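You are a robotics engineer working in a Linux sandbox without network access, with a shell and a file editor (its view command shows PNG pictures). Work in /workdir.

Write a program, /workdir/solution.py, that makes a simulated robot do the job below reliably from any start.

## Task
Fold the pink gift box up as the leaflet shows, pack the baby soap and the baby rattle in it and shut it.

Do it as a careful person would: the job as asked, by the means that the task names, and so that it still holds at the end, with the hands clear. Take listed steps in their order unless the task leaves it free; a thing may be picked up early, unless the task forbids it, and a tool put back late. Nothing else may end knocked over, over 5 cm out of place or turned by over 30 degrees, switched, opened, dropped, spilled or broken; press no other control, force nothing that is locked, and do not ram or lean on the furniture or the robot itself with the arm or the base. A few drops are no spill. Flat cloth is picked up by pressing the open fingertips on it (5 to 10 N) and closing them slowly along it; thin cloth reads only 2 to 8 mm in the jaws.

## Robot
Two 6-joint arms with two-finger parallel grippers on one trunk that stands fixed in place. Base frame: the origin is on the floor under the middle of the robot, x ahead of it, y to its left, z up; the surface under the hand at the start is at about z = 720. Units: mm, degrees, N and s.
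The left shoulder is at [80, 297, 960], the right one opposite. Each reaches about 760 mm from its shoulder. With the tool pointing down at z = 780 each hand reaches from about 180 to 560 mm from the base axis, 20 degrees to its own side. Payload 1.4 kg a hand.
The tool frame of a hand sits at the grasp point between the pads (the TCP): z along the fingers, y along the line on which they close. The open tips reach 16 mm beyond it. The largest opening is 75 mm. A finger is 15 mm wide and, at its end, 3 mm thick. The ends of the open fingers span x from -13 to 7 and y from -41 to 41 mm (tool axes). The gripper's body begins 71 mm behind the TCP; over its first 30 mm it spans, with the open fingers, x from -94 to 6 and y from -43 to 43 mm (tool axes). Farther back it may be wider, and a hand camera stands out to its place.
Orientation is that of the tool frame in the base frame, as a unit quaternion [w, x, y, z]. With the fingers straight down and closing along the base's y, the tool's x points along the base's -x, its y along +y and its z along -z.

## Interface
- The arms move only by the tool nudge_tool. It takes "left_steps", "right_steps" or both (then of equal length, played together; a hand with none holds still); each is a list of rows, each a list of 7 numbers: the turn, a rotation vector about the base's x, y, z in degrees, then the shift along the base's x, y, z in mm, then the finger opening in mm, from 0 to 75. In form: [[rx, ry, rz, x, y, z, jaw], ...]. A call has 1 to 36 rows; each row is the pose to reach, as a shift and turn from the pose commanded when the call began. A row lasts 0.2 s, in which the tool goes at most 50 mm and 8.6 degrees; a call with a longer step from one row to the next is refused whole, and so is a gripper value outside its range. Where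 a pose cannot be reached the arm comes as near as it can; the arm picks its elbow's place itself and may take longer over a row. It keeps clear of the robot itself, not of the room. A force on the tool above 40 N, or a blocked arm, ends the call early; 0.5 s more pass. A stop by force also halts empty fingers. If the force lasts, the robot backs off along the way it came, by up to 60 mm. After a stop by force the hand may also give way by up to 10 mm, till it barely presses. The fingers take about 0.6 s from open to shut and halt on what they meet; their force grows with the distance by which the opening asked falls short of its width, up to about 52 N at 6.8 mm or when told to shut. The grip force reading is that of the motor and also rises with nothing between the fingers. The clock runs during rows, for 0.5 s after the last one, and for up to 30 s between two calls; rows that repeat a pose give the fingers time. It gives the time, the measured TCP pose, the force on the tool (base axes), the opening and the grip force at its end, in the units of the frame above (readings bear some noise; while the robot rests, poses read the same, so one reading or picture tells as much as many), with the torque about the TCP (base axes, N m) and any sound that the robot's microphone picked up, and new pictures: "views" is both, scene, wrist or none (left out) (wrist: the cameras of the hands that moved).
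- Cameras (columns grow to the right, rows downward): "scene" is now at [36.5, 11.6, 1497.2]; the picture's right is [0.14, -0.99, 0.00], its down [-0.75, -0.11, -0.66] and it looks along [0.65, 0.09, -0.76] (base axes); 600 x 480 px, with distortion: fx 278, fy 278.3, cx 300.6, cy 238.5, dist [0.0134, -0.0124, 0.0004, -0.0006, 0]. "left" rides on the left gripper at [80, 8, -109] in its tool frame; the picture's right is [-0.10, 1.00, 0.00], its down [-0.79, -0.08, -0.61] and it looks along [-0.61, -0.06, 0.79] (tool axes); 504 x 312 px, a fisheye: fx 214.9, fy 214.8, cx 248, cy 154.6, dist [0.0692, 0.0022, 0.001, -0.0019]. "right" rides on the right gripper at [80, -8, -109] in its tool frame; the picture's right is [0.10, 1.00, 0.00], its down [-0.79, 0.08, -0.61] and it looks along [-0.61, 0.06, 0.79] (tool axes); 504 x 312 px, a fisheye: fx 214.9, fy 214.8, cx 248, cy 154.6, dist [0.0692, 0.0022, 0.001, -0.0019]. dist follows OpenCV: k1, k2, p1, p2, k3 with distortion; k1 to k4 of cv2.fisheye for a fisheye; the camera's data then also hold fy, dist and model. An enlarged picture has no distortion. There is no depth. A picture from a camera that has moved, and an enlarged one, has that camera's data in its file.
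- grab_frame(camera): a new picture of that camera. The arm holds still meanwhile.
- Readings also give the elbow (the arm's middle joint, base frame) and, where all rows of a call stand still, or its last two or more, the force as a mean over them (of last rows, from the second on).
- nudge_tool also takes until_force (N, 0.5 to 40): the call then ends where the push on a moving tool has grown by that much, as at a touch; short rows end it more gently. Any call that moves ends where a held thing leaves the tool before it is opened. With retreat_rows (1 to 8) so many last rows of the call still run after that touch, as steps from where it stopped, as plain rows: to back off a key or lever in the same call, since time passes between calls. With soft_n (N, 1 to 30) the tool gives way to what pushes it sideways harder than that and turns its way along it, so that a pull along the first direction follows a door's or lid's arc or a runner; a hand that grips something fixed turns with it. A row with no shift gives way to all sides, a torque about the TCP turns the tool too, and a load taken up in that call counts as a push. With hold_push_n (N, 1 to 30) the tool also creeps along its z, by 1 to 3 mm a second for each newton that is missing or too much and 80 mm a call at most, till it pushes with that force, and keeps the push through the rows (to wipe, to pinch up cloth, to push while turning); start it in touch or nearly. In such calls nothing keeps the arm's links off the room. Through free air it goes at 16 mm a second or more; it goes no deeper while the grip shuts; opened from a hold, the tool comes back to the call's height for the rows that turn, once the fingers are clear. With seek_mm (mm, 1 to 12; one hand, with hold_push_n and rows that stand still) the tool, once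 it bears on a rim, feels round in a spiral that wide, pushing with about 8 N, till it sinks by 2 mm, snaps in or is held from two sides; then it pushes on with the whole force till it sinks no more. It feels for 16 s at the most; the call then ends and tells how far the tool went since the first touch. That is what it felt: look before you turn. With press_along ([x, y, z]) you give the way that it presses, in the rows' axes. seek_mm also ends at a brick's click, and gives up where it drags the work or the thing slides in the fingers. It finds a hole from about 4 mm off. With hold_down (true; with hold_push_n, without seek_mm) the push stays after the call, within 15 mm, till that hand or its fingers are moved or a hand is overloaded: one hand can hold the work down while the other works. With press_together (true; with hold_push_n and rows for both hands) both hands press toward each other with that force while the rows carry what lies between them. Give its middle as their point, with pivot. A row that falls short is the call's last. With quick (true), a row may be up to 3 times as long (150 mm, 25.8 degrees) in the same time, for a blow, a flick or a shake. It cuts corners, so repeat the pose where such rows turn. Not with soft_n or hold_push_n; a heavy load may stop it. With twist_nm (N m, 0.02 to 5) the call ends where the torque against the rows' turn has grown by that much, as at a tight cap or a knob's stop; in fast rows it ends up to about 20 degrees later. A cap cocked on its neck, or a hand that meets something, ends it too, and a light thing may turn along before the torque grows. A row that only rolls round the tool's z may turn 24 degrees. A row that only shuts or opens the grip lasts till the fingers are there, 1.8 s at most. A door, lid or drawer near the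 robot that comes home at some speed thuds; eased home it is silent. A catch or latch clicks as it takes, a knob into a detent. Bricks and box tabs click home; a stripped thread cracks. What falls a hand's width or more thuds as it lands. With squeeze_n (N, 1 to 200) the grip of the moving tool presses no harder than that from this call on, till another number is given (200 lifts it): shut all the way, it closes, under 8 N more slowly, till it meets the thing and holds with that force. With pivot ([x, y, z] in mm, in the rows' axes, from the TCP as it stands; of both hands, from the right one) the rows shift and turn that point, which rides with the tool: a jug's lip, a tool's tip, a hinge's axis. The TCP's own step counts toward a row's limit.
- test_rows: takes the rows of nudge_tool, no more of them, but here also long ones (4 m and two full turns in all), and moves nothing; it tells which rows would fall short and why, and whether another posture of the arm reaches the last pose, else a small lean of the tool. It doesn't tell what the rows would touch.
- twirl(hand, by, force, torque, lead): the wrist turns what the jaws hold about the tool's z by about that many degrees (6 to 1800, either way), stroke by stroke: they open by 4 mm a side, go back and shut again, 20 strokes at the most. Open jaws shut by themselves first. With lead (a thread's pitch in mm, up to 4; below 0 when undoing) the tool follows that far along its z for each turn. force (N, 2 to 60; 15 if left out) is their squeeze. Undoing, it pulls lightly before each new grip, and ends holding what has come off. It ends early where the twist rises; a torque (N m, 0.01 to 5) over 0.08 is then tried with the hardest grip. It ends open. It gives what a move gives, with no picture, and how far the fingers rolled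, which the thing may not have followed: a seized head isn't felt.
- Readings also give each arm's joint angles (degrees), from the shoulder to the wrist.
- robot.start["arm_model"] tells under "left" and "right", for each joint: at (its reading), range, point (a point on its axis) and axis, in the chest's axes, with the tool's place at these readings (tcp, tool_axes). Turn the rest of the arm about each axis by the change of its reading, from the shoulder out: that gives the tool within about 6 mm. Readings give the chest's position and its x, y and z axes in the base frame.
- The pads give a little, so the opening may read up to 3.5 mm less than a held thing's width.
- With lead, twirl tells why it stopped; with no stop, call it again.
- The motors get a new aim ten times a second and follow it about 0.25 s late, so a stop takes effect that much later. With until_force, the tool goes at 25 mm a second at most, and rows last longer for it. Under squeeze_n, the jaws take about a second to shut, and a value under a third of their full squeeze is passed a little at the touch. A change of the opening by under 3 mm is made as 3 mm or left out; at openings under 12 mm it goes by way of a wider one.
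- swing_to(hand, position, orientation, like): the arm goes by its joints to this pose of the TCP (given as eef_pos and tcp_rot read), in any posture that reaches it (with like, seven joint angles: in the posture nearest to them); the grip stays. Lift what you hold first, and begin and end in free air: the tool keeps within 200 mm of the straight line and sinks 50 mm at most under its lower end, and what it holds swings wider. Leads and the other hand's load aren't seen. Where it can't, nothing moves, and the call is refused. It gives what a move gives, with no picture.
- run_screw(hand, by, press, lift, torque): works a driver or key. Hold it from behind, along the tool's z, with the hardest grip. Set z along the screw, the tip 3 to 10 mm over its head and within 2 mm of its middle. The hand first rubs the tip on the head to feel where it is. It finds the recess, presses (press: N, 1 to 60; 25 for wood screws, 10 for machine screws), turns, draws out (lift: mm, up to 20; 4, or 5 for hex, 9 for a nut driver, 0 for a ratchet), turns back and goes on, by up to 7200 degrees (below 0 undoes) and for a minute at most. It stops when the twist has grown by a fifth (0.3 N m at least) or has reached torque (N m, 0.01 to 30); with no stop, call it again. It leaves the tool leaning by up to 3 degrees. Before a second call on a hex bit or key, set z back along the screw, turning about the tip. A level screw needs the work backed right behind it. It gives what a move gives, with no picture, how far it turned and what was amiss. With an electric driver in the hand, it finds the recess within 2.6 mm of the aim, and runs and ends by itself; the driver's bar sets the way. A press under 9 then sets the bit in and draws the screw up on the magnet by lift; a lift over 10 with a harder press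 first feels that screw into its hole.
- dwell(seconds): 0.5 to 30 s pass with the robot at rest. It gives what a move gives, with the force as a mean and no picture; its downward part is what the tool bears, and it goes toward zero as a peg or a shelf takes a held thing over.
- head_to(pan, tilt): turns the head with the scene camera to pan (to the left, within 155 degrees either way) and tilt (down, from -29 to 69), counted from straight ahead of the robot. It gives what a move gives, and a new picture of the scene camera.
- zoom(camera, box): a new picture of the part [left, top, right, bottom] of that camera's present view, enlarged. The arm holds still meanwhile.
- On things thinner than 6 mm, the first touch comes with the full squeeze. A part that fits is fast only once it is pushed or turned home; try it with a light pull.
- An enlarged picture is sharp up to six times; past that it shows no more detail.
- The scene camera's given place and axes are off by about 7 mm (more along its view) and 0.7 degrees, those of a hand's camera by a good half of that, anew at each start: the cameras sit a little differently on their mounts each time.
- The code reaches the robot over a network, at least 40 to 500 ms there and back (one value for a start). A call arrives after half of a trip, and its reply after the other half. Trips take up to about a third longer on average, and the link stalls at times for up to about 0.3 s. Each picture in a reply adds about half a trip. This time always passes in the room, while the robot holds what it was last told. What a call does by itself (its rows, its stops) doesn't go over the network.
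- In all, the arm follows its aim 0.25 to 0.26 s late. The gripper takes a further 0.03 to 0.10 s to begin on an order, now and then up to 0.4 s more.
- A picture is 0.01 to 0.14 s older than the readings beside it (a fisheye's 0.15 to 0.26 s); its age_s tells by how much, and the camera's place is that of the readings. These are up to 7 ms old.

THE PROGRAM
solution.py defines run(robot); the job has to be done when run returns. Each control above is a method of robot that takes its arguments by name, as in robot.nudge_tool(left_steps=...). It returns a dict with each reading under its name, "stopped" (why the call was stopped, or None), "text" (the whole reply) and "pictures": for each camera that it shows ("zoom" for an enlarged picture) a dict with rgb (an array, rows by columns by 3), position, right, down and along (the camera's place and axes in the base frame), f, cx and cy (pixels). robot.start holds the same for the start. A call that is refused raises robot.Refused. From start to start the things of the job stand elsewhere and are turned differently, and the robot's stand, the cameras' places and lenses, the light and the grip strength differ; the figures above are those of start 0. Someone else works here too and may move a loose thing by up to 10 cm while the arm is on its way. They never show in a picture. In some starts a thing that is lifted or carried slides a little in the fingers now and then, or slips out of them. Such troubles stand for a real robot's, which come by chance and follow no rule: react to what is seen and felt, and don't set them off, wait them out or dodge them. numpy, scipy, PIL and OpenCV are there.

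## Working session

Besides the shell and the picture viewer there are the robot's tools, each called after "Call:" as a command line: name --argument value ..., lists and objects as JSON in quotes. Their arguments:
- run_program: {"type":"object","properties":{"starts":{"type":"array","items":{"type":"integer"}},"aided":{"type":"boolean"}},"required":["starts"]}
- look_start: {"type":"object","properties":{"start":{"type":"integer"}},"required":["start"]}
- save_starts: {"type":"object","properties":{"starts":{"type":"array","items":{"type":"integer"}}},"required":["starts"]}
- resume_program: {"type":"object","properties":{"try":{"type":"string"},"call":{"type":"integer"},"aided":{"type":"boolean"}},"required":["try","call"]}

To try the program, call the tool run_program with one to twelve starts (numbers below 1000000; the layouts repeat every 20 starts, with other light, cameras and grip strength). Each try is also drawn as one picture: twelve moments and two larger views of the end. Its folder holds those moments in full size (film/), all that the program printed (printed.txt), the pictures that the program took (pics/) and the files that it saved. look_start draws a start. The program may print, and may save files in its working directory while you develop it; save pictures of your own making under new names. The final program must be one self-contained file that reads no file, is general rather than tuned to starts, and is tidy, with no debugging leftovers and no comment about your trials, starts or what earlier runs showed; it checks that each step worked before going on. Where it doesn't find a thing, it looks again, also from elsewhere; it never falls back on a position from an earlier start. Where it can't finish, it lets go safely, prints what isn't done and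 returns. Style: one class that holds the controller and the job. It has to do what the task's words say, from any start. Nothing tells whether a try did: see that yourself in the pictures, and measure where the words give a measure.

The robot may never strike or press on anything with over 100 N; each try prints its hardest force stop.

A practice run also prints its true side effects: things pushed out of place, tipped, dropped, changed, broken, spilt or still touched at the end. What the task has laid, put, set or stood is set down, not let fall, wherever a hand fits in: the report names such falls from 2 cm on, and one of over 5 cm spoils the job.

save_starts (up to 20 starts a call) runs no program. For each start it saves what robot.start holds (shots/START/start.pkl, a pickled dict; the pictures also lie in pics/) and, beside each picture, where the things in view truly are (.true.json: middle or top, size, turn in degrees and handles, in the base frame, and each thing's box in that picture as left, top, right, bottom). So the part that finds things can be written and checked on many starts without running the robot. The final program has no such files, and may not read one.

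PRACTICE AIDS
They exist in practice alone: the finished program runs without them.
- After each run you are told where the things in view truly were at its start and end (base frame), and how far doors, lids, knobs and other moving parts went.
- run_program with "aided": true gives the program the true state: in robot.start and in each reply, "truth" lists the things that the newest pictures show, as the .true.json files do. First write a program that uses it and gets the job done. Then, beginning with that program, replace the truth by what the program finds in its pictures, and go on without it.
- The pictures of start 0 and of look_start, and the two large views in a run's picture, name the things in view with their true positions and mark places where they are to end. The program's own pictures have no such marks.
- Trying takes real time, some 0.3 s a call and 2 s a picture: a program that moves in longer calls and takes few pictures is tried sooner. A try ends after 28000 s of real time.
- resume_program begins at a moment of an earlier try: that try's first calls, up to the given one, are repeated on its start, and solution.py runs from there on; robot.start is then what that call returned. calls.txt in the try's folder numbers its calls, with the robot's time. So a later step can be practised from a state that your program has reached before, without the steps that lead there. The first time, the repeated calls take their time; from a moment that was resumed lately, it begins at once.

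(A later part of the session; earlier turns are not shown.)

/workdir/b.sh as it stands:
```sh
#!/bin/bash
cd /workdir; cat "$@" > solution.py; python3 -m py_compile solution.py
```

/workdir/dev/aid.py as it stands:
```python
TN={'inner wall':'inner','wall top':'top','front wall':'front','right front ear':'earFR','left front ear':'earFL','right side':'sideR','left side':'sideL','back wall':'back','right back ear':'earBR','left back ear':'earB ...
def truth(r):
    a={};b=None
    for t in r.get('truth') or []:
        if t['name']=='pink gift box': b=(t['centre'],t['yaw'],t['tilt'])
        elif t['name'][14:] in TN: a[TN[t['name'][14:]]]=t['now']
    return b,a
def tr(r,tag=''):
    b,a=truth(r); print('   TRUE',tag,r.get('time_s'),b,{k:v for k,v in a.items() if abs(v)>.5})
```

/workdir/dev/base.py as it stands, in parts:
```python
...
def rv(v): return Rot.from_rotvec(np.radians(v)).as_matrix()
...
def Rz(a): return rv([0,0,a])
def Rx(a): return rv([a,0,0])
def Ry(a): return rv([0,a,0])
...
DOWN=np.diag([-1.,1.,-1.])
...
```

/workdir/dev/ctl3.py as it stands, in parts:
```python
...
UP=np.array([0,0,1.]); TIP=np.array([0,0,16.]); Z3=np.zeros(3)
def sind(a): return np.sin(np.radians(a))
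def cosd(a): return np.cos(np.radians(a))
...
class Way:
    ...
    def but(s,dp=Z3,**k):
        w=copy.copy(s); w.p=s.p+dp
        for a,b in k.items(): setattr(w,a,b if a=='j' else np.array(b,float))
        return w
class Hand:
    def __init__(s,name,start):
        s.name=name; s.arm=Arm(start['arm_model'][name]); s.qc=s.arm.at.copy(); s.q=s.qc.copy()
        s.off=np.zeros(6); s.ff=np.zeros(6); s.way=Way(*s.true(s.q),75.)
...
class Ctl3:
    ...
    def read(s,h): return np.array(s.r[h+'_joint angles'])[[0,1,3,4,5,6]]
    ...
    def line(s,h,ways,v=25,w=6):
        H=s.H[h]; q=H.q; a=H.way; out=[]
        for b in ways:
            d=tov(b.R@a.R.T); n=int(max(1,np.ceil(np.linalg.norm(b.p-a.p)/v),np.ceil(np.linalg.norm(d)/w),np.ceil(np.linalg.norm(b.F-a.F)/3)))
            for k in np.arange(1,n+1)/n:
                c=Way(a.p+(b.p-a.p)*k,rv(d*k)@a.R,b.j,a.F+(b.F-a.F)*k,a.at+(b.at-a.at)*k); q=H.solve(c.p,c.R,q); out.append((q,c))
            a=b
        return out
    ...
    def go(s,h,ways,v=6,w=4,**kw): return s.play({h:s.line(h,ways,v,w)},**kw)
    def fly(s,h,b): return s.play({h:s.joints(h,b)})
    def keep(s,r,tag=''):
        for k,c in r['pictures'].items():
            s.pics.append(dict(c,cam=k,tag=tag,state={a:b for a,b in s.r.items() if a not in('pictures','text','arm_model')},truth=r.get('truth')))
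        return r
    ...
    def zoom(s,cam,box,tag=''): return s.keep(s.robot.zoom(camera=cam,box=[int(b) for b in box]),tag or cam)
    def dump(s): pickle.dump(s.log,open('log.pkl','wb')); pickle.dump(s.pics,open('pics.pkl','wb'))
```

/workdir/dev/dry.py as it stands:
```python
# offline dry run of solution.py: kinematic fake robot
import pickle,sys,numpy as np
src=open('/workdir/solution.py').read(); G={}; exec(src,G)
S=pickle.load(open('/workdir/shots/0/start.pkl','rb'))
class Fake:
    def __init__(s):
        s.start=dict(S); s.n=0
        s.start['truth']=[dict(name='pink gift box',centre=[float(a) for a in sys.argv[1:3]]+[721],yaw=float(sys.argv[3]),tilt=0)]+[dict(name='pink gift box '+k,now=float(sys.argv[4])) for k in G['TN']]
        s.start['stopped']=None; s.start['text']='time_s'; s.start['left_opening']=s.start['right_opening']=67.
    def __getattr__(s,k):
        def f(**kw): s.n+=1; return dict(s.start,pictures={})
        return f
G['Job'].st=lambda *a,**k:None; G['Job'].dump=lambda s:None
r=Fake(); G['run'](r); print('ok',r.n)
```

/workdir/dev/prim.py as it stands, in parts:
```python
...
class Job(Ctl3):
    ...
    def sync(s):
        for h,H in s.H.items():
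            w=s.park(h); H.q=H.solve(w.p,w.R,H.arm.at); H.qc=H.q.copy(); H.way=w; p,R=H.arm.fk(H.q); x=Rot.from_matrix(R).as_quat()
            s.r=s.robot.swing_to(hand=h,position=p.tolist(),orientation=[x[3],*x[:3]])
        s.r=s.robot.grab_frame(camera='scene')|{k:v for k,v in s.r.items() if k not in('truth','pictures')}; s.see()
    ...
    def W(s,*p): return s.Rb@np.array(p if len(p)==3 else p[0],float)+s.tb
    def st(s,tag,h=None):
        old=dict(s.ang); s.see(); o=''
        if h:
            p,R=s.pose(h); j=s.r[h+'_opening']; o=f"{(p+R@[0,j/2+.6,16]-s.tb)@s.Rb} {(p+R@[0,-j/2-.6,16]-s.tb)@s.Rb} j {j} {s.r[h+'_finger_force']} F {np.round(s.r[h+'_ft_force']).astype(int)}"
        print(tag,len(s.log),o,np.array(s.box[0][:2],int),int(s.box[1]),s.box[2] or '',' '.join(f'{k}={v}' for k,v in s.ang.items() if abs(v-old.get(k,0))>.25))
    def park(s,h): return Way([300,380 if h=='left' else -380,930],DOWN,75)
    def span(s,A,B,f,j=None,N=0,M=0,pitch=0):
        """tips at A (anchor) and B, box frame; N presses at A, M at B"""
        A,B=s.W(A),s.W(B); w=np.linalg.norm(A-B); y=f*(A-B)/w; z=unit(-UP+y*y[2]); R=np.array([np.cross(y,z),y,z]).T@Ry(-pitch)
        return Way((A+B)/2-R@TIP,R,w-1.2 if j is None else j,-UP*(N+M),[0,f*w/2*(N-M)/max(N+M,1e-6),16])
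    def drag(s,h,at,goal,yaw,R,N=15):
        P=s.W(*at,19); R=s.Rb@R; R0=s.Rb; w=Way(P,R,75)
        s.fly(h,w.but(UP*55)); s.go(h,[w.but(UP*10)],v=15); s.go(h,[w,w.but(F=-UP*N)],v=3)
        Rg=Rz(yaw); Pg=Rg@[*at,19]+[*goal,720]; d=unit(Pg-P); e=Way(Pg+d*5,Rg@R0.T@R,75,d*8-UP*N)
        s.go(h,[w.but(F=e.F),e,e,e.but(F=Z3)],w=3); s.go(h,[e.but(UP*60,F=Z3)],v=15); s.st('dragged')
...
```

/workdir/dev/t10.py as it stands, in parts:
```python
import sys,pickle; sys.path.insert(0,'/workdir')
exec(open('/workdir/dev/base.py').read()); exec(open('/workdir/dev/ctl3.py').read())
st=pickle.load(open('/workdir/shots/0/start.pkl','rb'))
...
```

```bash
cd /workdir; python3 - <<'E'
import pickle
S=pickle.load(open('shots/0/start.pkl','rb'))
open('dev/st0.py','w').write('START='+repr({'arm_model':S['arm_model']})+'\n')
s=open('dev/ctl3.py').read()
s=s.replace("c=Way(a.p+(b.p-a.p)*k,rv(d*k)@a.R,b.j,","c=Way(a.p+(b.p-a.p)*k,rv(d*k)@a.R,a.j+(b.j-a.j)*k,")
s=s.replace("np.ceil(np.linalg.norm(b.F-a.F)/3)))","np.ceil(np.linalg.norm(b.F-a.F)/4),np.ceil(abs(b.j-a.j)/20)))")
open('dev/ctl3.py','w').write(s)
E
head -c 600 dev/st0.py; cat > dev/prim2.py <<'E'
class Job2(Job):
    def fold(s,h,c,u,L,f,names,end=133,N=27,amax=54,hold=0,top=35):
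        c=np.array([*c,0.]); U=np.array([*u,0.]); P=lambda a,z:c+U*a+UP*z
        def row(a,phi,w,dz=0,dj=0,**k):
            A=P(-a,3+3*max(0,sind(phi))+dz); return s.span(A,A+w*(U*cosd(phi)+UP*sind(phi)),f,j=w-1.2+dj,**k)
        face=lambda a,phi,t:a*cosd(phi)+L*cosd(t-phi)+1.5*sind(t-phi)-1.5*sind(phi)
        s.fly(h,row(20,-2.2,76.2,75))
        for stage in range(7):
            t0=sum(s.ang[n] for n in names); e=face(0,0,t0); a=min(amax,76.2-e-4); w=a+e
            s.go(h,[row(a,-2.2,76.2,10)],v=20); s.go(h,[row(a,-2.2,76.2),row(a,-2.2,76.2,N=N-6,M=6)],v=3)
            if t0>32:
                rows=[]; t1=min(end,90+top)
                for k in np.linspace(0,1,9):
                    t=t0+(t1-t0)*k; ph=top*max(0,(k-.25)/.75); rows.append(row(a,ph,face(a,ph,t),N=N-5,M=4*k))
                r=a*sind(top)+1; s.go(h,rows,squeeze_n=25); s.st('flat',h); back=[]
                for t in np.linspace(90+top,end,2+int((end-125)/7))[1:]:
                    B=np.array([r*cosd(t)+1.5*sind(t)+a,r*sind(t)-1.5*cosd(t)-2.5]); phi=np.degrees(np.arctan2(B[1],B[0]))
                    back.append(row(a,phi,np.linalg.norm(B),N=16,M=min(15,-cosd(t)*(.4*t+9)*.006/r*1000)))
                s.go(h,back+[back[-1]]*2); s.st(('over',end),h)
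                if hold: s.r=s.robot.dwell(seconds=hold); s.st('held',h)
                s.go(h,back[::-1]+rows[::-1][:7]+[row(a,0,76.2,N=N-8),row(a,0,76.2)]); s.go(h,[row(a,0,76.2,20),row(a,0,76.2,80)],v=15); s.st('rest',h)
                return
            up=28 if t0<4 else top
            s.go(h,[row(a,-2.2,w,dj=-4,N=N-6,M=6)]*2+[row(a,-2.2,w,dj=-9,N=N-6,M=6)]*2,squeeze_n=13 if t0<6 else 10); s.st('sq',h)
            a=s.r[h+'_opening']+1.2-e; hh=L*sind(t0+2); rows=[]
            for phi in np.linspace(-2.2,up,9)[1:]:
                d=min(45,np.degrees(np.arcsin(min(1,(hh+a*sind(phi))/L)))); rows.append(row(a,phi,face(a,phi,phi+d),dj=-8,N=N))
            s.go(h,rows); s.st(('  phi',up),h); j=s.r[h+'_opening']
            s.go(h,[row(a,up,j+1.2,dj=-8,N=N),row(a,up,j+1.2,N=N-5),row(a,up-8,76.2,N=N-8),row(a,8,76.2,N=N-10),row(a,8,76.2),row(a,8,76.2,8)],w=5); s.st('open',h)
    def hold(s,h,at,R,N=16):
        R=s.Rb@R; w=Way(s.W(*at,3)-R@TIP,R,75)
        s.fly(h,w.but(UP*75)); s.go(h,[w.but(UP*10)],v=15); s.go(h,[w,w.but(F=-UP*N)],v=3)
    def unhold(s,h):
        w=s.H[h].way; s.go(h,[w.but(F=Z3),w.but(UP*80,F=Z3)],v=15)
    def fork(s,h,sx,sy,f,end=150):
        name='ear'+('F' if sy<0 else 'B')+('R' if sx>0 else 'L'); sg=s.ang['sideR' if sx>0 else 'sideL']
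        r=28 if f<0 else 40
        def row(t,j,dz=0):
            e=np.array([-sx*sind(t),sy*cosd(t),0]); x=f*e
            p=np.array([sx*(86.5+42*cosd(sg)),63.4*sy,34+dz+r*sind(t)*cosd(sg)])+e*r
            R=s.Rb@np.array([x,np.cross(-UP,x),-UP]).T
            return Way(s.W(p)-R@TIP,R,j)
        t0=s.ang[name]
        s.fly(h,row(t0,30,55)); s.go(h,[row(t0,30),row(t0,6),row(t0,6)],v=12); s.st('in',h)
        s.go(h,[row(t,6) for t in np.linspace(t0,end,12)]+[row(end,6)],w=7.5); s.st('max',h)
        back=.6*(end-15)-5
        s.go(h,[row(t,6) for t in np.linspace(end,back,6)]+[row(back,26),row(back,26,55)],v=12,w=7.5); s.st('rest',h)
E
cat > dev/e8.py <<'E'
def run(robot):
    s=Job2(robot)
    try: job(s,robot)
    finally: s.dump()
def job(s,robot):
    s.keep(robot.head_to(pan=0,tilt=62)); s.fly('right',s.park('right'))
    s.drag('left',(0,0),(375,40),180,Rz(180)@DOWN)
    s.fold('left',(0,-123.2),(0,-1),54.5,1,['top','inner'],end=145)
    for sx,name in ((1,'sideR'),(-1,'sideL')): s.fold('left',(86.5*sx,-10),(sx,0),53.3,sx,[name],end=135,hold=25*(sx>0))
    s.fly('left',s.park('left')); s.zoom('scene',[170,170,430,378]); s.st('end')
E
./b.sh dev/base.py dev/st0.py dev/ctl3.py dev/aid.py dev/prim.py dev/prim2.py dev/e8.py; python3 dev/dry.py 375 40 180 0;python3 dev/dry.py 375 40 180 20;  python3 dev/dry.py 375 40 180 40
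```

```text
START={'arm_model': {'left': {'at': [7.14, 26.1, 0.0, 83.25, 70.53, 90.72, 6.74], 'range': [[-148.0, 173.0], [-88.0, 118.0], [0.0, 0.0], [2.0, 175.0], [-88.0, 88.0], [2.0, 178.0], [-118.0, 118.0]], 'point': [[60.0, 300.0, -40.9], [79.8, 297.5, 0.0], [79.8, 297.5, 0.0], [195.1, 283.1, 237.1], [444.2, 251.9, 212.5], [483.5, 247.0, 138.6], [444.5, 252.3, 103.2]], 'axis': [[0.0, 0.0, -1.0], [0.1243, 0.9922, 0.0], [0.0, 0.0, 0.0], [0.1243, 0.9922, 0.0], [0.1243, 0.9922, 0.0], [0.9922, -0.1243, 0.002], [-0.0036, -0.0121, 0.9999]], 'slides': [False, False, False, False, False, False, False], 'tcp': [<string>:97: RuntimeWarning: invalid value encountered in divide
numpy/linalg/_linalg.py:2431: RuntimeWarning: invalid value encountered in det
  r = _umath_linalg.det(a, signature=signature)
Traceback (most recent call last):
  File "/workdir/dev/dry.py", line 14, in <module>
    r=Fake(); G['run'](r); print('ok',r.n)
              ~~~~~~~~^^^
  File "<string>", line 302, in run
  File "<string>", line 306, in job
  File "<string>", line 209, in drag
  File "<string>", line 161, in go
  File "<string>", line 145, in play
  File "<string>", line 5, in tov
  File "scipy/spatial/transform/_rotation.pyx", line 1159, in scipy.spatial.transform._rotation.Rotation.from_matrix
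numpy.linalg.LinAlgError: SVD did not converge
<string>:97: RuntimeWarning: invalid value encountered in divide
numpy/linalg/_linalg.py:2431: RuntimeWarning: invalid value encountered in det
  r = _umath_linalg.det(a, signature=signature)
Traceback (most recent call last):
  File "/workdir/dev/dry.py", line 14, in <module>
    r=Fake(); G['run'](r); print('ok',r.n)
              ~~~~~~~~^^^
  File "<string>", line 302, in run
  File "<string>", line 306, in job
  File "<string>", line 209, in drag
  File "<string>", line 161, in go
  File "<string>", line 145, in play
  File "<string>", line 5, in tov
  File "scipy/spatial/transform/_rotation.pyx", line 1159, in scipy.spatial.transform._rotation.Rotation.from_matrix
numpy.linalg.LinAlgError: SVD did not converge
<string>:97: RuntimeWarning: invalid value encountered in divide
numpy/linalg/_linalg.py:2431: RuntimeWarning: invalid value encountered in det
  r = _umath_linalg.det(a, signature=signature)
Traceback (most recent call last):
  File "/workdir/dev/dry.py", line 14, in <module>
    r=Fake(); G['run'](r); print('ok',r.n)
              ~~~~~~~~^^^
  File "<string>", line 302, in run
  File "<string>", line 306, in job
  File "<string>", line 209, in drag
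  File "<string>", line 161, in go
  File "<string>", line 145, in play
  File "<string>", line 5, in tov
  File "scipy/spatial/transform/_rotation.pyx", line 1159, in scipy.spatial.transform._rotation.Rotation.from_matrix
numpy.linalg.LinAlgError: SVD did not converge
```

```bash
cd /workdir; for a in 0 10 20; do python3 dev/dry.py 376 41 180 $a 2>&1 | tail -2; done
```

```text
  File "<string>", line 114, in solve
RuntimeError: unreachable left [376.  182.9 812.5] [  23.6   15.8  127.7   35.6   88.  -118. ] 137.04890878732422
  File "<string>", line 114, in solve
RuntimeError: unreachable left [376.  182.9 812.5] [  23.6   15.8  127.7   35.6   88.  -118. ] 137.04890878732422
  File "<string>", line 114, in solve
RuntimeError: unreachable left [376.  182.9 812.5] [  23.6   15.8  127.7   35.6   88.  -118. ] 137.04890878732422
```

Call:
run_program --starts '[0]' --aided true

```text
start 0: the program crashed; ended at 16 s after 7 calls; force stops 0; side effects: none; picture: runs/019_start0/film.png
truly, at the start (base frame, mm): pink gift box middle [429.0, 115.0, 721.0], turned 178.0 degrees; baby soap middle [547.0, 313.0, 729.0], turned 113.0 degrees; pink gift box inside top [429.0, 113.0, 723.0], turned 178.0 degrees; baby rattle middle [533.0, -309.0, 729.0], turned 130.0 degrees; pink gift box inner wall middle [434.0, 268.0, 721.0], turned to -0.0 degrees (shut 90.0, open 0.0); pink gift box wall top middle [433.0, 238.0, 721.0], turned to -0.0 degrees (shut 90.0, open 0.0); pink gift box front wall middle [432.0, 208.0, 721.0], turned to -0.0 degrees (shut 90.0, open 0.0); pink gift box right front ear middle [319.0, 211.0, 721.0], turned to -0.0 degrees (shut 90.0, open 0.0); pink gift box left front ear middle [545.0, 204.0, 721.0], turned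 to -0.0 degrees (shut 90.0, open 0.0); pink gift box right side middle [316.0, 119.0, 721.0], turned to -0.0 degrees (shut 90.0, open 0.0); pink gift box left side middle [542.0, 112.0, 721.0], turned to -0.0 degrees (shut 90.0, open 0.0); pink gift box back wall middle [426.0, 22.0, 721.0], turned to -0.0 degrees (shut 90.0, open 0.0); pink gift box right back ear middle [313.0, 26.0, 721.0], turned to 0.0 degrees (shut 90.0, open 0.0); pink gift box left back ear middle [539.0, 19.0, 721.0], turned to 0.0 degrees (shut 90.0, open 0.0); pink gift box lid middle [423.0, -66.0, 721.0], turned to -0.0 degrees (shut 90.0, open 0.0); pink gift box right lid wing middle [321.0, -66.0, 721.0], turned to 0.0 degrees (shut 90.0, open 0.0)
truly, at the end (base frame, mm): pink gift box middle [378.0, 48.0, 722.0], turned 179.0 degrees; baby soap middle [547.0, 313.0, 729.0], turned 113.0 degrees; pink gift box inside top [378.0, 46.0, 723.0], turned 179.0 degrees; baby rattle middle [533.0, -309.0, 729.0], turned 130.0 degrees; pink gift box back wall middle [377.0, -46.0, 722.0], turned to -0.0 degrees (shut 90.0, open 0.0); pink gift box right side middle [265.0, 49.0, 722.0], turned to 0.0 degrees (shut 90.0, open 0.0); pink gift box front wall middle [380.0, 141.0, 722.0], turned to 0.0 degrees (shut 90.0, open 0.0); pink gift box left side middle [492.0, 46.0, 722.0], turned to 0.1 degrees (shut 90.0, open 0.0); pink gift box right back ear middle [264.0, -43.0, 722.0], turned to 0.0 degrees (shut 90.0, open 0.0); pink gift box wall top middle [380.0, 171.0, 722.0], turned to -0.0 degrees (shut 90.0, open 0.0); pink gift box left back ear middle [490.0, -46.0, 722.0], turned to 0.0 degrees (shut 90.0, open 0.0); pink gift box right front ear middle [267.0, 142.0, 722.0],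 turned to 0.0 degrees (shut 90.0, open 0.0); pink gift box left front ear middle [493.0, 139.0, 722.0], turned to 0.0 degrees (shut 90.0, open 0.0); pink gift box inner wall middle [380.0, 200.0, 722.0], turned to -0.0 degrees (shut 90.0, open 0.0); pink gift box lid middle [376.0, -134.0, 721.0], turned to -0.0 degrees (shut 90.0, open 0.0); pink gift box right lid wing middle [275.0, -135.0, 722.0], turned to 0.0 degrees (shut 90.0, open 0.0)
truly, parts that move: pink gift box inner wall turns from 90 (shut) to 0 (open) degrees: -0 at the start, -0 to -0 on the way, -0 at the end; pink gift box wall top turns from 90 (shut) to 0 (open) degrees: -0 at the start, -0 to -0 on the way, -0 at the end; pink gift box front wall turns from 90 (shut) to 0 (open) degrees: -0 at the start, -0 to -0 on the way, 0 at the end; pink gift box right front ear turns from 90 (shut) to 0 (open) degrees: -0 at the start, -0 to -0 on the way, 0 at the end; pink gift box left front ear turns from 90 (shut) to 0 (open) degrees: -0 at the start, -0 to -0 on the way, 0 at the end; pink gift box right side turns from 90 (shut) to 0 (open) degrees: -0 at the start, -0 to -0 on the way, 0 at the end; pink gift box left side turns from 90 (shut) to 0 (open) degrees: -0 at the start, -0 to 0.1 on the way, 0.1 at the end; pink gift box back wall turns from 90 (shut) to 0 (open) degrees: -0 at the start, -0 to -0 on the way, -0 at the end
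dragged 6  [378  48] 179  
Traceback (most recent call last):
  File "solution.py", line 302, in run
    try: job(s,robot)
         ~~~^^^^^^^^^
  File "solution.py", line 307, in job
    s.fold('left',(0,-123.2),(0,-1),54.5,1,['top','inner'],end=145)
    ~~~~~~^^^^^^^^^^^^^^^^^^^^^^^^^^^^^^^^^^^^^^^^^^^^^^^^^^^^^^^^^
  File "solution.py", line 259, in fold
    s.fly(h,row(20,-2.2,76.2,75))
    ~~~~~^^^^^^^^^^^^^^^^^^^^^^^^
  File "solution.py", line 162, in fly
    def fly(s,h,b): return s.play({h:s.joints(h,b)})
                                     ~~~~~~~~^^^^^
  File "solution.py", line 131, in joints
    H=s.H[h]; q=H.solve(b.p,b.R,H.q); n=int(np.ceil(max(1,abs(q-H.q).max()/5)))
                ~~~~~~~^^^^^^^^^^^^^
  File "solution.py", line 114, in solve
    if e>1: raise RuntimeError(f'unreachable {s.name} {p} {qt} {e}')
            ^^^^^^^^^^^^^^^^^^^^^^^^^^^^^^^^^^^^^^^^^^^^^^^^^^^^^^^^
RuntimeError: unreachable left [380.5 189.9 812.5] [ 16.   11.8 133.4  34.2  87.8 118. ] 275.12526643320365
```

```bash
cd /workdir; sed -i "s/54.5,1,\['top'/54.5,-1,['top'/" dev/e8.py; ./b.sh dev/base.py dev/st0.py dev/ctl3.py dev/aid.py dev/prim.py dev/prim2.py dev/e8.py; for a in 0 10 20 40; do python3 dev/dry.py 376 41 180 $a 2>&1 | tail -1; done
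```

```text
ok 117
ok 117
ok 88
ok 31
```

Call:
run_program --starts '[0]' --aided true

```text
start 0: the program ran to its end; ended at 282 s after 81 calls; force stops 0; side effects: none; picture: runs/020_start0/film.png
truly, at the start (base frame, mm): pink gift box middle [429.0, 115.0, 721.0], turned 178.0 degrees; baby soap middle [547.0, 313.0, 729.0], turned 113.0 degrees; pink gift box inside top [429.0, 113.0, 723.0], turned 178.0 degrees; baby rattle middle [533.0, -309.0, 729.0], turned 130.0 degrees; pink gift box inner wall middle [434.0, 268.0, 721.0], turned to -0.0 degrees (shut 90.0, open 0.0); pink gift box wall top middle [433.0, 238.0, 721.0], turned to -0.0 degrees (shut 90.0, open 0.0); pink gift box front wall middle [432.0, 208.0, 721.0], turned to -0.0 degrees (shut 90.0, open 0.0); pink gift box right front ear middle [319.0, 211.0, 721.0], turned to -0.0 degrees (shut 90.0, open 0.0); pink gift box left front ear middle [545.0, 204.0, 721.0], turned to -0.0 degrees (shut 90.0, open 0.0); pink gift box right side middle [316.0, 119.0, 721.0], turned to -0.0 degrees (shut 90.0, open 0.0); pink gift box left side middle [542.0, 112.0, 721.0], turned to -0.0 degrees (shut 90.0, open 0.0); pink gift box back wall middle [426.0, 22.0, 721.0], turned to -0.0 degrees (shut 90.0, open 0.0); pink gift box right back ear middle [313.0, 26.0, 721.0], turned to 0.0 degrees (shut 90.0, open 0.0); pink gift box left back ear middle [539.0, 19.0, 721.0], turned to 0.0 degrees (shut 90.0, open 0.0); pink gift box lid middle [423.0, -66.0, 721.0], turned to -0.0 degrees (shut 90.0, open 0.0); pink gift box right lid wing middle [321.0, -66.0, 721.0], turned to 0.0 degrees (shut 90.0, open 0.0)
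truly, at the end (base frame, mm): pink gift box middle [375.0, 48.0, 722.0], turned 179.0 degrees; baby soap middle [547.0, 313.0, 729.0], turned 113.0 degrees; pink gift box inside top [375.0, 47.0, 723.0], turned 179.0 degrees; baby rattle middle [533.0, -309.0, 729.0], turned 130.0 degrees; pink gift box lid flap middle [372.0, -216.0, 722.0], turned to 0.0 degrees (shut 90.0, open 0.0); pink gift box inner wall middle [377.0, 180.0, 748.0], turned to 74.2 degrees (shut 90.0, open 0.0); pink gift box right front ear middle [284.0, 142.0, 747.0], turned to -0.2 degrees (shut 90.0, open 0.0); pink gift box wall top middle [376.0, 171.0, 722.0], turned to 5.0 degrees (shut 90.0, open 0.0); pink gift box right lid wing middle [272.0, -135.0, 722.0], turned to 0.0 degrees (shut 90.0, open 0.0); pink gift box lid middle [373.0, -133.0, 722.0], turned to -0.0 degrees (shut 90.0, open 0.0); pink gift box front wall middle [376.0, 142.0, 722.0], turned to 0.0 degrees (shut 90.0, open 0.0); pink gift box left front ear middle [471.0, 140.0, 747.0], turned to -0.4 degrees (shut 90.0, open 0.0); pink gift box left lid wing middle [475.0, -137.0, 722.0], turned to 0.0 degrees (shut 90.0, open 0.0); pink gift box right back ear middle [282.0, -43.0, 747.0], turned to 0.0 degrees (shut 90.0, open 0.0); pink gift box right side middle [283.0, 49.0, 748.0], turned to 77.6 degrees (shut 90.0, open 0.0); screwdriver middle [680.0, -419.0, 731.0], turned 84.0 degrees
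truly, parts that move: pink gift box inner wall turns from 90 (shut) to 0 (open) degrees: -0 at the start, -0 to 142.3 on the way, 74.2 at the end; pink gift box wall top turns from 90 (shut) to 0 (open) degrees: -0 at the start, -0 to 16.4 on the way, 5 at the end; pink gift box front wall turns from 90 (shut) to 0 (open) degrees: -0 at the start, -0.1 to 0.2 on the way, 0 at the end; pink gift box right front ear turns from 90 (shut) to 0 (open) degrees: -0 at the start, -0.2 to -0 on the way, -0.2 at the end; pink gift box left front ear turns from 90 (shut) to 0 (open) degrees: -0 at the start, -0.4 to -0 on the way, -0.4 at the end; pink gift box right side turns from 90 (shut) to 0 (open) degrees: -0 at the start, -0 to 131.8 on the way, 77.6 at the end; pink gift box left side turns from 90 (shut) to 0 (open) degrees: -0 at the start, -0 to 134.2 on the way, 71.4 at the end; pink gift box back wall turns from 90 (shut) to 0 (open) degrees: -0 at the start, -0.1 to -0 on the way, 0 at the end
9  sideR=0.3
('  phi', 28) 38 [ 71.7 -11.8   1.3] [126.2 -12.1  30.7] j 60.8 7.2 F [-3  1 28] [377  50] 179  sideR=38.6
open 39 [ 73.2 -10.2  11.4] [148.5 -10.4  22.1] j 74.9 0.0 F [ 0 -1 -3] [378  50] 179  sideR=14.7
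sq 42 [ 69.6 -14.2   1.2] [139.4 -14.1  -0.5] j 68.6 13.2 F [-4  1 29] [377  50] 179  sideR=15.0
('  phi', 35) 43 [ 74.8 -12.7   0.6] [119.2 -12.6  32.4] j 53.4 5.5 F [-3  2 27] [378  50] 179  sideR=60.8
open 44 [71.8 -9.2 12. ] [147.1  -9.3  22.7] j 74.9 0.0 F [ 0  0 -1] [379  50] 179  sideR=27.5
sq 47 [ 65.7 -13.5   2.1] [130.1 -13.5  -0. ] j 63.2 7.0 F [-2  1 28] [378  50] 179  sideR=36.9
('  phi', 35) 48 [ 60.9 -10.4   0.3] [ 99.  -10.6  24.2] j 43.7 0.1 F [-2  2 27] [378  50] 179  sideR=93.4
open 49 [ 67.7 -12.7  12.7] [143.3 -12.9  22.1] j 74.9 0.0 F [ 0  0 -2] [378  50] 179  sideR=47.0
flat 52 [ 49.9 -12.1  -0. ] [ 73.4 -12.   16.1] j 27.3 0.2 F [-5  2 27] [377  49] 179  sideR=124.0
('over', 135) 53 [ 50.5 -10.6   0.6] [ 71.8 -10.9  13.8] j 23.8 0.1 F [ 3 -2 26] [377  49] 179  sideR=131.5
held 53 [ 50.4 -10.9   0.3] [ 71.7 -11.2  13.4] j 23.8 0.2 F [ 0  0 26] [377  49] 179  sideR=131.8
rest 55 [49.3 -7.1 84.8] [125.4  -7.5  83.9] j 74.9 0.1 F [ 0  0 -2] [377  49] 179  sideR=78.2
sq 59 [-139.7   -8.6   -1.3] [-68.3  -8.4   0.7] j 70.2 14.1 F [ 5 -2 23] [378  49] 179  sideL=0.5
('  phi', 28) 60 [-121.5  -13.    29. ] [-62.5 -12.8   0.4] j 64.4 5.8 F [ 4  1 21] [378  49] 179  sideL=39.0
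open 61 [-148.2  -11.6   21.2] [-72.8 -11.6  11. ] j 74.9 0.0 F [ 1 -1 -3] [376  49] 179  sideR=77.9 sideL=14.0
sq 64 [-137.3   -7.3   -2.5] [-64.8  -7.5  -0. ] j 71.4 9.7 F [ 4 -2 25] [377  49] 179  sideL=14.3
('  phi', 35) 65 [-113.9  -11.1   31.1] [-67.1 -11.   -0. ] j 55.0 0.3 F [ 4 -1 21] [376  49] 179  sideL=59.4
open 66 [-151.2   -8.    24.6] [-76.   -9.4  13. ] j 74.9 0.0 F [ 4 -3 -2] [373  48] 180  sideL=26.5
sq 69 [-129.4   -8.9   -1.8] [-62.8  -7.8   0.9] j 65.5 6.0 F [ 2 -1 24] [374  48] 179  sideL=34.8
('  phi', 35) 70 [-95.2 -12.4  23.9] [-54.5 -12.5  -0.7] j 46.4 0.0 F [ 0 -1 24] [375  48] 179  sideL=90.3
open 71 [-142.6  -10.7   18.3] [-67.1 -10.7   8.9] j 74.9 0.1 F [ 0 -1 -2] [375  48] 179  sideL=45.2
flat 74 [-68.2 -12.   14.2] [-44.7 -11.9  -0.5] j 26.5 0.1 F [ 2  0 22] [375  48] 179  sideL=126.1
('over', 135) 75 [-65.5 -14.8   6.7] [-44.5 -15.2  -5.4] j 23.0 0.0 F [-1  1 26] [375  48] 179  earFL=-0.4 sideL=134.2
rest 77 [-129.9  -10.4   81. ] [-53.8 -10.4  81.1] j 74.9 0.0 F [ 0  0 -2] [375  48] 179  sideL=71.4
end 78  [375  48] 179
```

```bash
cd /workdir; head -24 runs/020_start0/printed.txt; python3 dev/mont.py l 1 900 -1; tail -3 runs/020_start0/calls.txt
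```

```text
dragged 6  [378  47] 179  
sq 10 [   4.4 -177.8   -1.8] [   4.3 -105.7    0.4] j 71.0 10.0 F [-2  3 30] [378  48] 179  top=0.3
('  phi', 28) 11 [   2.8 -163.8   31. ] [   2.6 -108.2    1. ] j 62.0 6.6 F [-2  2 27] [378  48] 179  inner=23.7 top=15.8
open 12 [   1.1 -184.2   21.9] [   0.8 -108.9   11.3] j 74.9 0.0 F [-2  0 -2] [378  48] 179  inner=6.2 top=2.0
sq 15 [   3.8 -177.1   -1.5] [   4.  -105.8    0.7] j 70.2 12.3 F [-2  4 30] [378  49] 179  
('  phi', 35) 16 [   2.9 -158.1   33.9] [   3.  -110.2    0.3] j 57.3 4.8 F [-2  3 27] [378  49] 179  inner=38.2 top=16.4
open 17 [  -0.9 -185.    21.9] [  -1.2 -109.6   11.6] j 74.9 0.1 F [ 0  0 -3] [378  48] 179  inner=14.6 top=2.9
sq 20 [   3.9 -174.7   -1.4] [   4.2 -103.7    0.8] j 69.8 8.0 F [-3  3 29] [378  50] 179  
('  phi', 35) 21 [   2.8 -154.    32. ] [   2.7 -109.5    0.4] j 53.4 4.1 F [-3  3 27] [378  50] 179  inner=51.7 top=13.8
open 22 [  -0.3 -185.4   22.3] [  -0.4 -110.4   11.6] j 74.5 0.1 F [ 0  0 -2] [378  48] 179  inner=22.7 top=3.4
sq 25 [   3.4 -171.5   -1.8] [   3.6 -100.9    0.5] j 69.4 7.9 F [ 0  2 30] [378  49] 179  
('  phi', 35) 26 [   1.7 -139.8   27.2] [  1.4 -99.1   0.3] j 47.6 0.1 F [-2  4 27] [378  49] 179  inner=74.8 top=14.7
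open 27 [   0.7 -178.7   21.3] [   0.6 -103.3   11.1] j 74.9 0.1 F [-1 -1 -2] [378  49] 179  inner=39.1 top=4.2
flat 30 [   0.7 -109.2   14.9] [  0.7 -87.5   0.2] j 25.0 0.1 F [-3  2 26] [378  50] 179  inner=118.9 top=14.6
('over', 145) 31 [   0.6 -106.6    9.4] [  0.4 -90.2   0.1] j 17.6 0.0 F [ 1 -2 27] [378  50] 179  inner=142.3 top=9.7
rest 33 [  -2.1 -168.5   84.1] [ -2.4 -92.4  84.6] j 74.9 0.0 F [ 0  0 -3] [378  50] 179  inner=74.5 top=5.2
sq 37 [ 71.3 -14.    1.7] [141.1 -14.   -0.1] j 68.6 14.4 F [-3  1 28] [377  50] 179  sideR=0.3
('  phi', 28) 38 [ 71.7 -11.8   1.3] [126.2 -12.1  30.7] j 60.8 7.2 F [-3  1 28] [377  50] 179  sideR=38.6
open 39 [ 73.2 -10.2  11.4] [148.5 -10.4  22.1] j 74.9 0.0 F [ 0 -1 -3] [378  50] 179  sideR=14.7
sq 42 [ 69.6 -14.2   1.2] [139.4 -14.1  -0.5] j 68.6 13.2 F [-4  1 29] [377  50] 179  sideR=15.0
('  phi', 35) 43 [ 74.8 -12.7   0.6] [119.2 -12.6  32.4] j 53.4 5.5 F [-3  2 27] [378  50] 179  sideR=60.8
open 44 [71.8 -9.2 12. ] [147.1  -9.3  22.7] j 74.9 0.0 F [ 0  0 -1] [379  50] 179  sideR=27.5
sq 47 [ 65.7 -13.5   2.1] [130.1 -13.5  -0. ] j 63.2 7.0 F [-2  1 28] [378  50] 179  sideR=36.9
('  phi', 35) 48 [ 60.9 -10.4   0.3] [ 99.  -10.6  24.2] j 43.7 0.1 F [-2  2 27] [378  50] 179  sideR=93.4
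/workdir/runs/020_start0 2
79 278.2 s nudge_tool
80 281.5 s nudge_tool
81 281.7 s zoom
```

View /workdir/pics/m.png

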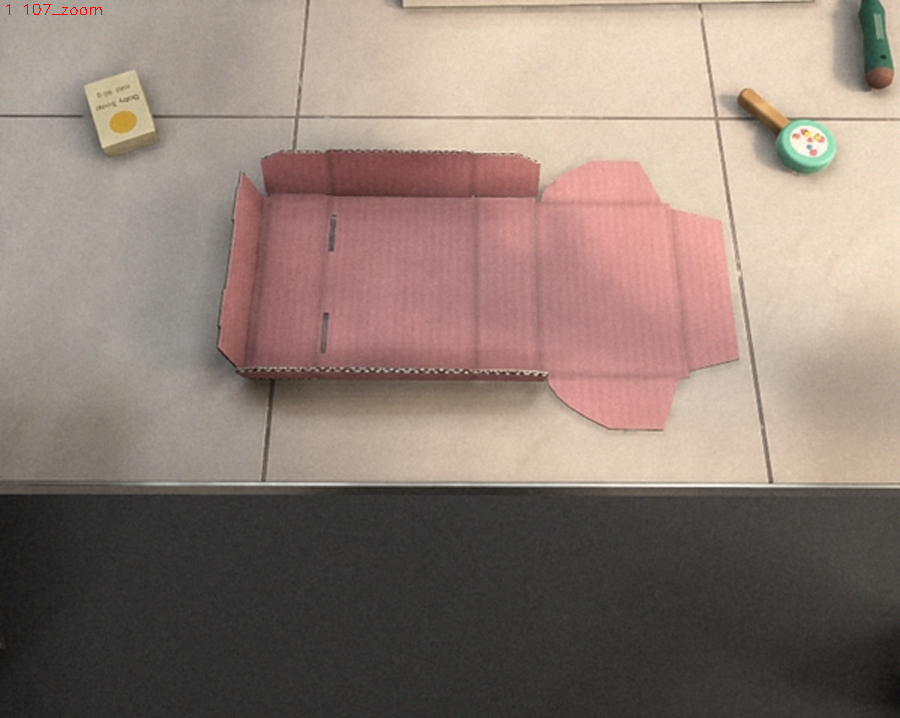

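```bash
cd /workdir
cat > dev/prim3.py <<'E'
def frame(y,z): y=unit(y); z=unit(z); return np.array([np.cross(y,z),y,z]).T
class Job3(Job2):
    def snap(s,tag=''): s.zoom('scene',[200,200,380,344],tag)
    def yz(s,O,lam,w,x=0,F=(0,0),f=-1,dj=0,at=1):
        """outer tip at O=(y,z), closing line rising inward by lam"""
        c=np.array([0,cosd(lam),sind(lam)]); R=s.Rb@frame(f*c,[0,sind(lam),-cosd(lam)])
        return Way(s.W(np.array([x,*O])+c*w/2)-R@TIP,R,w-1.2+dj,s.Rb@[0,*F],[0,-f*w/2*at,16])
    def lift_front(s,h):
        ps=s.ang['top']+s.ang['inner']; G=np.array([-126.6-30*cosd(ps)+66.7,30*sind(ps)])
        def row(a,w,dz=0,F=(0,0)):
            lam=90-ps-a*.6; g=np.array([G[0]*cosd(a)+G[1]*sind(a)-66.7,-G[0]*sind(a)+G[1]*cosd(a)+1.5])+dz*np.array([-sind(lam),cosd(lam)])
            return s.yz(g-w/2*np.array([cosd(lam),sind(lam)]),lam,w,F=F,at=0)
        s.fly(h,row(0,35,60)); s.go(h,[row(0,35),row(0,2.4),row(0,2.4),row(0,2.4)],v=12); s.st('gripped',h)
        s.go(h,[row(a,2.4,F=(3*sind(a+25),3*cosd(a+25))) for a in (10,20,30,38,38,38,38,38)]); s.st('lifted',h); s.snap()
        s.go(h,[row(a,2.4) for a in (25,14)]+[row(14,35),row(14,35,40)]); s.st('rest',h)
    def roll_over(s,h):
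        lam=45
        s.fly(h,s.yz((-165,70),lam,76.2)); s.go(h,[s.yz((-150,8),lam,76.2)],v=15); s.go(h,[s.yz((-135,6),lam,76.2),s.yz((-112,7),lam,76.2,F=(1.5,1))]); s.st('under',h)
        s.go(h,[s.yz((-100,16),lam,76.2,F=(3,2)),s.yz((-92,27),lam,76.2,F=(5,4))]); s.st('half',h)
        s.go(h,[s.yz((-80,36),lam,76.2,F=(7.5,3)),s.yz((-68,40),lam,76.2,F=(10,0))]); s.st('up',h); s.snap()
        def two(I,zo,F,dj=0):
            d=np.array(I)-(-68.2,zo); return s.yz((-68.2,zo),np.degrees(np.arctan2(d[1],d[0])),np.linalg.norm(d),F=F,dj=dj)
        s.go(h,[two((-26,72),40,(10,0)),two((-25,58),40,(8,-3))],squeeze_n=35); s.st('touch',h)
        s.go(h,[two((-27,45),38,(6,-5))]); s.st('110',h)
        s.go(h,[two((-35,30),30,(4,-6))]); s.st('135',h); s.snap()
        s.go(h,[two((-47,20),20,(3,-6))]); s.st('160',h)
        s.go(h,[two((-54,17),17,(3,-5))]); s.st('170',h)
        s.go(h,[two((-58,16),16,(3,-5),-3)]*3); s.st('180',h); s.snap()
        s.go(h,[two((-58,14),14,(3,-12),-5)]*3); s.st('down',h)
        s.go(h,[two((-48,16),16,(0,0))]*2); s.st('open',h)
        s.go(h,[two((-48,16),16,(0,0)).but(UP*80)],v=15); s.st('away',h)
E
cat > dev/e9.py <<'E'
def run(robot):
    s=Job3(robot)
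    try: job(s,robot)
    finally: s.dump()
def job(s,robot):
    s.sync(); s.st('start')
    s.hold('right',(0,200),frame([0,1,0],-UP))
    s.fork('left',1,-1,-1); s.fork('left',-1,-1,1); s.unhold('right'); s.fly('right',s.park('right'))
    s.hold('left',(0,-100),frame([1,0,0],-UP)@Ry(-25))
    s.fork('right',1,1,-1); s.fork('right',-1,1,1); s.unhold('left'); s.fly('right',s.park('right')); s.fly('left',s.park('left')); s.snap(); s.st('ears')
E
./b.sh dev/base.py dev/st0.py dev/ctl3.py dev/aid.py dev/prim.py dev/prim2.py dev/prim3.py dev/e9.py; python3 - <<'E'
exec(open('/workdir/dev/base.py').read())
UP=np.array([0,0,1.])
def unit(v): v=np.asarray(v,float); return v/np.linalg.norm(v)
def frame(y,z): y=unit(y); z=unit(z); return np.array([np.cross(y,z),y,z]).T
np.set_printoptions(precision=2)
print(frame([0,1,0],-UP)); print(frame([1,0,0],-UP)@Ry(-25))
E
```

```text
[[-1.  0. -0.]
 [ 0.  1. -0.]
 [ 0.  0. -1.]]
[[ 0.    1.    0.  ]
 [ 0.91  0.   -0.42]
 [-0.42  0.   -0.91]]
```

```bash
cd /workdir; python3 - <<'E'
s=open('dev/prim2.py').read()
s=s.replace("def hold(s,h,at,R,N=16):\n        R=s.Rb@R; w=Way(s.W(*at,3)-R@TIP,R,75)","def hold(s,h,at,R,N=16,j=75):\n        R=s.Rb@R; w=Way(s.W(*at,3)-R@TIP,R,j)")
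open('dev/prim2.py','w').write(s)
E
cat > dev/e9.py <<'E'
def run(robot):
    s=Job3(robot)
    try: job(s,robot)
    finally: s.dump()
def job(s,robot):
    s.sync(); s.st('start')
    s.hold('left',(20,-86),Rx(20)@frame([0,-1,0],-UP),j=4,N=18)
    s.fork('right',1,1,-1); s.fork('right',-1,1,1); s.unhold('left'); s.fly('left',s.park('left'))
    s.hold('right',(0,200),frame([0,-1,0],-UP))
    s.fork('left',1,-1,-1); s.fork('left',-1,-1,1); s.unhold('right'); s.fly('right',s.park('right')); s.fly('left',s.park('left')); s.snap(); s.st('ears')
E
./b.sh dev/base.py dev/st0.py dev/ctl3.py dev/aid.py dev/prim.py dev/prim2.py dev/prim3.py dev/e9.py; python3 - <<'E'
exec(open('/workdir/dev/base.py').read())
UP=np.array([0,0,1.])
def unit(v): v=np.asarray(v,float); return v/np.linalg.norm(v)
def frame(y,z): y=unit(y); z=unit(z); return np.array([np.cross(y,z),y,z]).T
np.set_printoptions(precision=2)
print(Rx(20)@frame([0,-1,0],-UP))
E
sed -i "s/for k in G\['TN'\]\]/for k in G['TN']]\n        for t in s.start['truth'][1:]:\n            if 'ear' in t['name'] or 'top' in t['name']: t['now']=0./" dev/dry.py; python3 dev/dry.py 375 48 179 75 2>&1 | tail -3
```

```text
[[ 1.    0.    0.  ]
 [ 0.   -0.94  0.34]
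 [ 0.   -0.34 -0.94]]
  File "<string>", line 131, in joints
  File "<string>", line 114, in solve
RuntimeError: unreachable right [276.  -41.7 825. ] [ 44.5  17.1 122.3  40.6  90.  118. ] 62.688724177001085
```

```bash
cd /workdir; python3 - <<'E'
s=open('dev/prim2.py').read()
s=s.replace("e=np.array([-sx*sind(t),sy*cosd(t),0]); x=f*e","e=np.array([-sx*sind(t),sy*cosd(t),0]); th=max(t,least); x=f*np.array([-sx*sind(th),sy*cosd(th),0])")
s=s.replace("r=28 if f<0 else 40\n","r=28 if f<0 else 40; least=32*(sx>0)\n")
s=s.replace("s.fly(h,row(t0,30,55)); s.go(h,[row(t0,30),row(t0,6),row(t0,6)],v=12); s.st('in',h)","s.fly(h,row(t0,44,55)); s.go(h,[row(t0,44)],v=12); t0=max(t0,least); s.go(h,[row(t0,6),row(t0,6)]); s.st('in',h)")
open('dev/prim2.py','w').write(s)
E
./b.sh dev/base.py dev/st0.py dev/ctl3.py dev/aid.py dev/prim.py dev/prim2.py dev/prim3.py dev/e9.py;  python3 dev/dry.py 375 48 179 75 2>&1 | tail -3
```

```text
ok 35
```

Call:
resume_program --try "020_start0" --call 81 --aided true

```text
start 0: the program crashed; ended at 326 s after 16 calls; force stops 0; side effects: gift box front is still touched; gift box left back ear is still touched; picture: runs/021_start0/film.png
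truly, at the start (base frame, mm): pink gift box middle [429.0, 115.0, 721.0], turned 178.0 degrees; baby soap middle [547.0, 313.0, 729.0], turned 113.0 degrees; pink gift box inside top [429.0, 113.0, 723.0], turned 178.0 degrees; baby rattle middle [533.0, -309.0, 729.0], turned 130.0 degrees; pink gift box inner wall middle [434.0, 268.0, 721.0], turned to -0.0 degrees (shut 90.0, open 0.0); pink gift box wall top middle [433.0, 238.0, 721.0], turned to -0.0 degrees (shut 90.0, open 0.0); pink gift box front wall middle [432.0, 208.0, 721.0], turned to -0.0 degrees (shut 90.0, open 0.0); pink gift box right front ear middle [319.0, 211.0, 721.0], turned to -0.0 degrees (shut 90.0, open 0.0); pink gift box left front ear middle [545.0, 204.0, 721.0], turned to -0.0 degrees (shut 90.0, open 0.0); pink gift box right side middle [316.0, 119.0, 721.0], turned to -0.0 degrees (shut 90.0, open 0.0); pink gift box left side middle [542.0, 112.0, 721.0], turned to -0.0 degrees (shut 90.0, open 0.0); pink gift box back wall middle [426.0, 22.0, 721.0], turned to -0.0 degrees (shut 90.0, open 0.0); pink gift box right back ear middle [313.0, 26.0, 721.0], turned to 0.0 degrees (shut 90.0, open 0.0); pink gift box left back ear middle [539.0, 19.0, 721.0], turned to 0.0 degrees (shut 90.0, open 0.0); pink gift box lid middle [423.0, -66.0, 721.0], turned to -0.0 degrees (shut 90.0, open 0.0); pink gift box right lid wing middle [321.0, -66.0, 721.0], turned to 0.0 degrees (shut 90.0, open 0.0)
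truly, at the end (base frame, mm): pink gift box middle [375.0, 48.0, 722.0], turned 179.0 degrees; baby soap middle [547.0, 313.0, 729.0], turned 113.0 degrees; pink gift box inside top [374.0, 46.0, 723.0], turned 179.0 degrees; baby rattle middle [533.0, -309.0, 729.0], turned 130.0 degrees; pink gift box left back ear middle [446.0, 5.0, 752.0], turned to 136.9 degrees (shut 90.0, open 0.0); pink gift box front wall middle [376.0, 141.0, 721.0], turned to 0.2 degrees (shut 90.0, open 0.0); pink gift box wall top middle [376.0, 171.0, 722.0], turned to 4.9 degrees (shut 90.0, open 0.0); pink gift box inner wall middle [377.0, 179.0, 748.0], turned to 74.2 degrees (shut 90.0, open 0.0); pink gift box left side middle [467.0, 47.0, 748.0], turned to 77.6 degrees (shut 90.0, open 0.0); pink gift box right front ear middle [284.0, 142.0, 747.0], turned to -0.2 degrees (shut 90.0, open 0.0); pink gift box back wall middle [373.0, -45.0, 722.0], turned to -0.4 degrees (shut 90.0, open 0.0); pink gift box right side middle [282.0, 50.0, 748.0], turned to 78.0 degrees (shut 90.0, open 0.0); pink gift box left front ear middle [468.0, 139.0, 747.0], turned to -0.4 degrees (shut 90.0, open 0.0); pink gift box right back ear middle [309.0, -21.0, 754.0], turned to 76.6 degrees (shut 90.0, open 0.0); pink gift box left lid wing middle [473.0, -138.0, 722.0], turned to 0.0 degrees (shut 90.0, open 0.0); pink gift box lid middle [372.0, -133.0, 722.0], turned to 0.1 degrees (shut 90.0, open 0.0)
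truly, parts that move: pink gift box inner wall turns from 90 (shut) to 0 (open) degrees: -0 at the start, -0 to 142.3 on the way, 74.2 at the end; pink gift box wall top turns from 90 (shut) to 0 (open) degrees: -0 at the start, -0 to 16.4 on the way, 4.9 at the end; pink gift box front wall turns from 90 (shut) to 0 (open) degrees: -0 at the start, -0.1 to 0.6 on the way, 0.2 at the end; pink gift box right front ear turns from 90 (shut) to 0 (open) degrees: -0 at the start, -0.2 to -0 on the way, -0.2 at the end; pink gift box left front ear turns from 90 (shut) to 0 (open) degrees: -0 at the start, -0.4 to -0 on the way, -0.4 at the end; pink gift box right side turns from 90 (shut) to 0 (open) degrees: -0 at the start, -0 to 131.8 on the way, 78 at the end; pink gift box left side turns from 90 (shut) to 0 (open) degrees: -0 at the start, -0 to 134.2 on the way, 77.6 at the end; pink gift box back wall turns from 90 (shut) to 0 (open) degrees: -0 at the start, -0.9 to -0 on the way, -0.4 at the end
start 0  [375  48] 179  
in 6 [74.7 88.1 36.1] [80.7 91.9 36.1] j 5.9 1.4 F [-2 -1  1] [375  48] 179 1 front=0.6 earBR=23.7 sideR=87.8 back=-0.9 sideL=71.3
max 7 [83.5 37.7 37.8] [77.4 41.4 37.9] j 5.9 1.9 F [ 0 -1  3] [375  48] 179  front=-0.0 earBR=145.4 sideR=78.3 back=-0.0
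rest 8 [62.1 57.9 95.1] [68.6 84.  95.1] j 25.7 0.0 F [ 0 -1 -3] [375  48] 179  earBR=76.6 sideR=78.0
in 11 [-96.  105.4  31.8] [-103.1  105.4   31.8] j 5.9 3.9 F [-1  0  2] [375  48] 179  sideL=79.4 earBL=-4.0
max 12 [-81.   23.3  37.9] [-74.6  27.1  37.8] j 6.2 6.1 F [8 5 1] [375  48] 179  sideL=75.5 earBL=149.7
STOP stopped in row 5 (right hand): the held thing left the tool; the commanded pose is now the measured one ['stopped in row 5 (right hand): the held thing left the tool; the commanded pose is now the measured one']
Traceback (most recent call last):
  File "solution.py", line 333, in run
    try: job(s,robot)
         ~~~^^^^^^^^^
  File "solution.py", line 338, in job
    s.fork('right',1,1,-1); s.fork('right',-1,1,1); s.unhold('left'); s.fly('left',s.park('left'))
                            ~~~~~~^^^^^^^^^^^^^^^^
  File "solution.py", line 299, in fork
    s.go(h,[row(t,6) for t in np.linspace(end,back,6)]+[row(back,26),row(back,26,55)],v=12,w=7.5); s.st('rest',h)
    ~~~~^^^^^^^^^^^^^^^^^^^^^^^^^^^^^^^^^^^^^^^^^^^^^^^^^^^^^^^^^^^^^^^^^^^^^^^^^^^^^^^^^^^^^^^^^
  File "solution.py", line 161, in go
    def go(s,h,ways,v=6,w=4,**kw): return s.play({h:s.line(h,ways,v,w)},**kw)
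                                          ~~~~~~^^^^^^^^^^^^^^^^^^^^^^^^^^^^^
  File "solution.py", line 159, in play
    if 'out of reach' in s.r['text'] or s.r['stopped']: raise RuntimeError('short')
                                                        ^^^^^^^^^^^^^^^^^^^^^^^^^^^
RuntimeError: short
```

```bash
cd /workdir; python3 dev/mont.py l 1 900 -1; tail -2 $(ls -d runs/* | tail -1)/calls.txt
```

```text
/workdir/runs/021_start0 2
96 323.7 s nudge_tool
97 325.7 s nudge_tool
```

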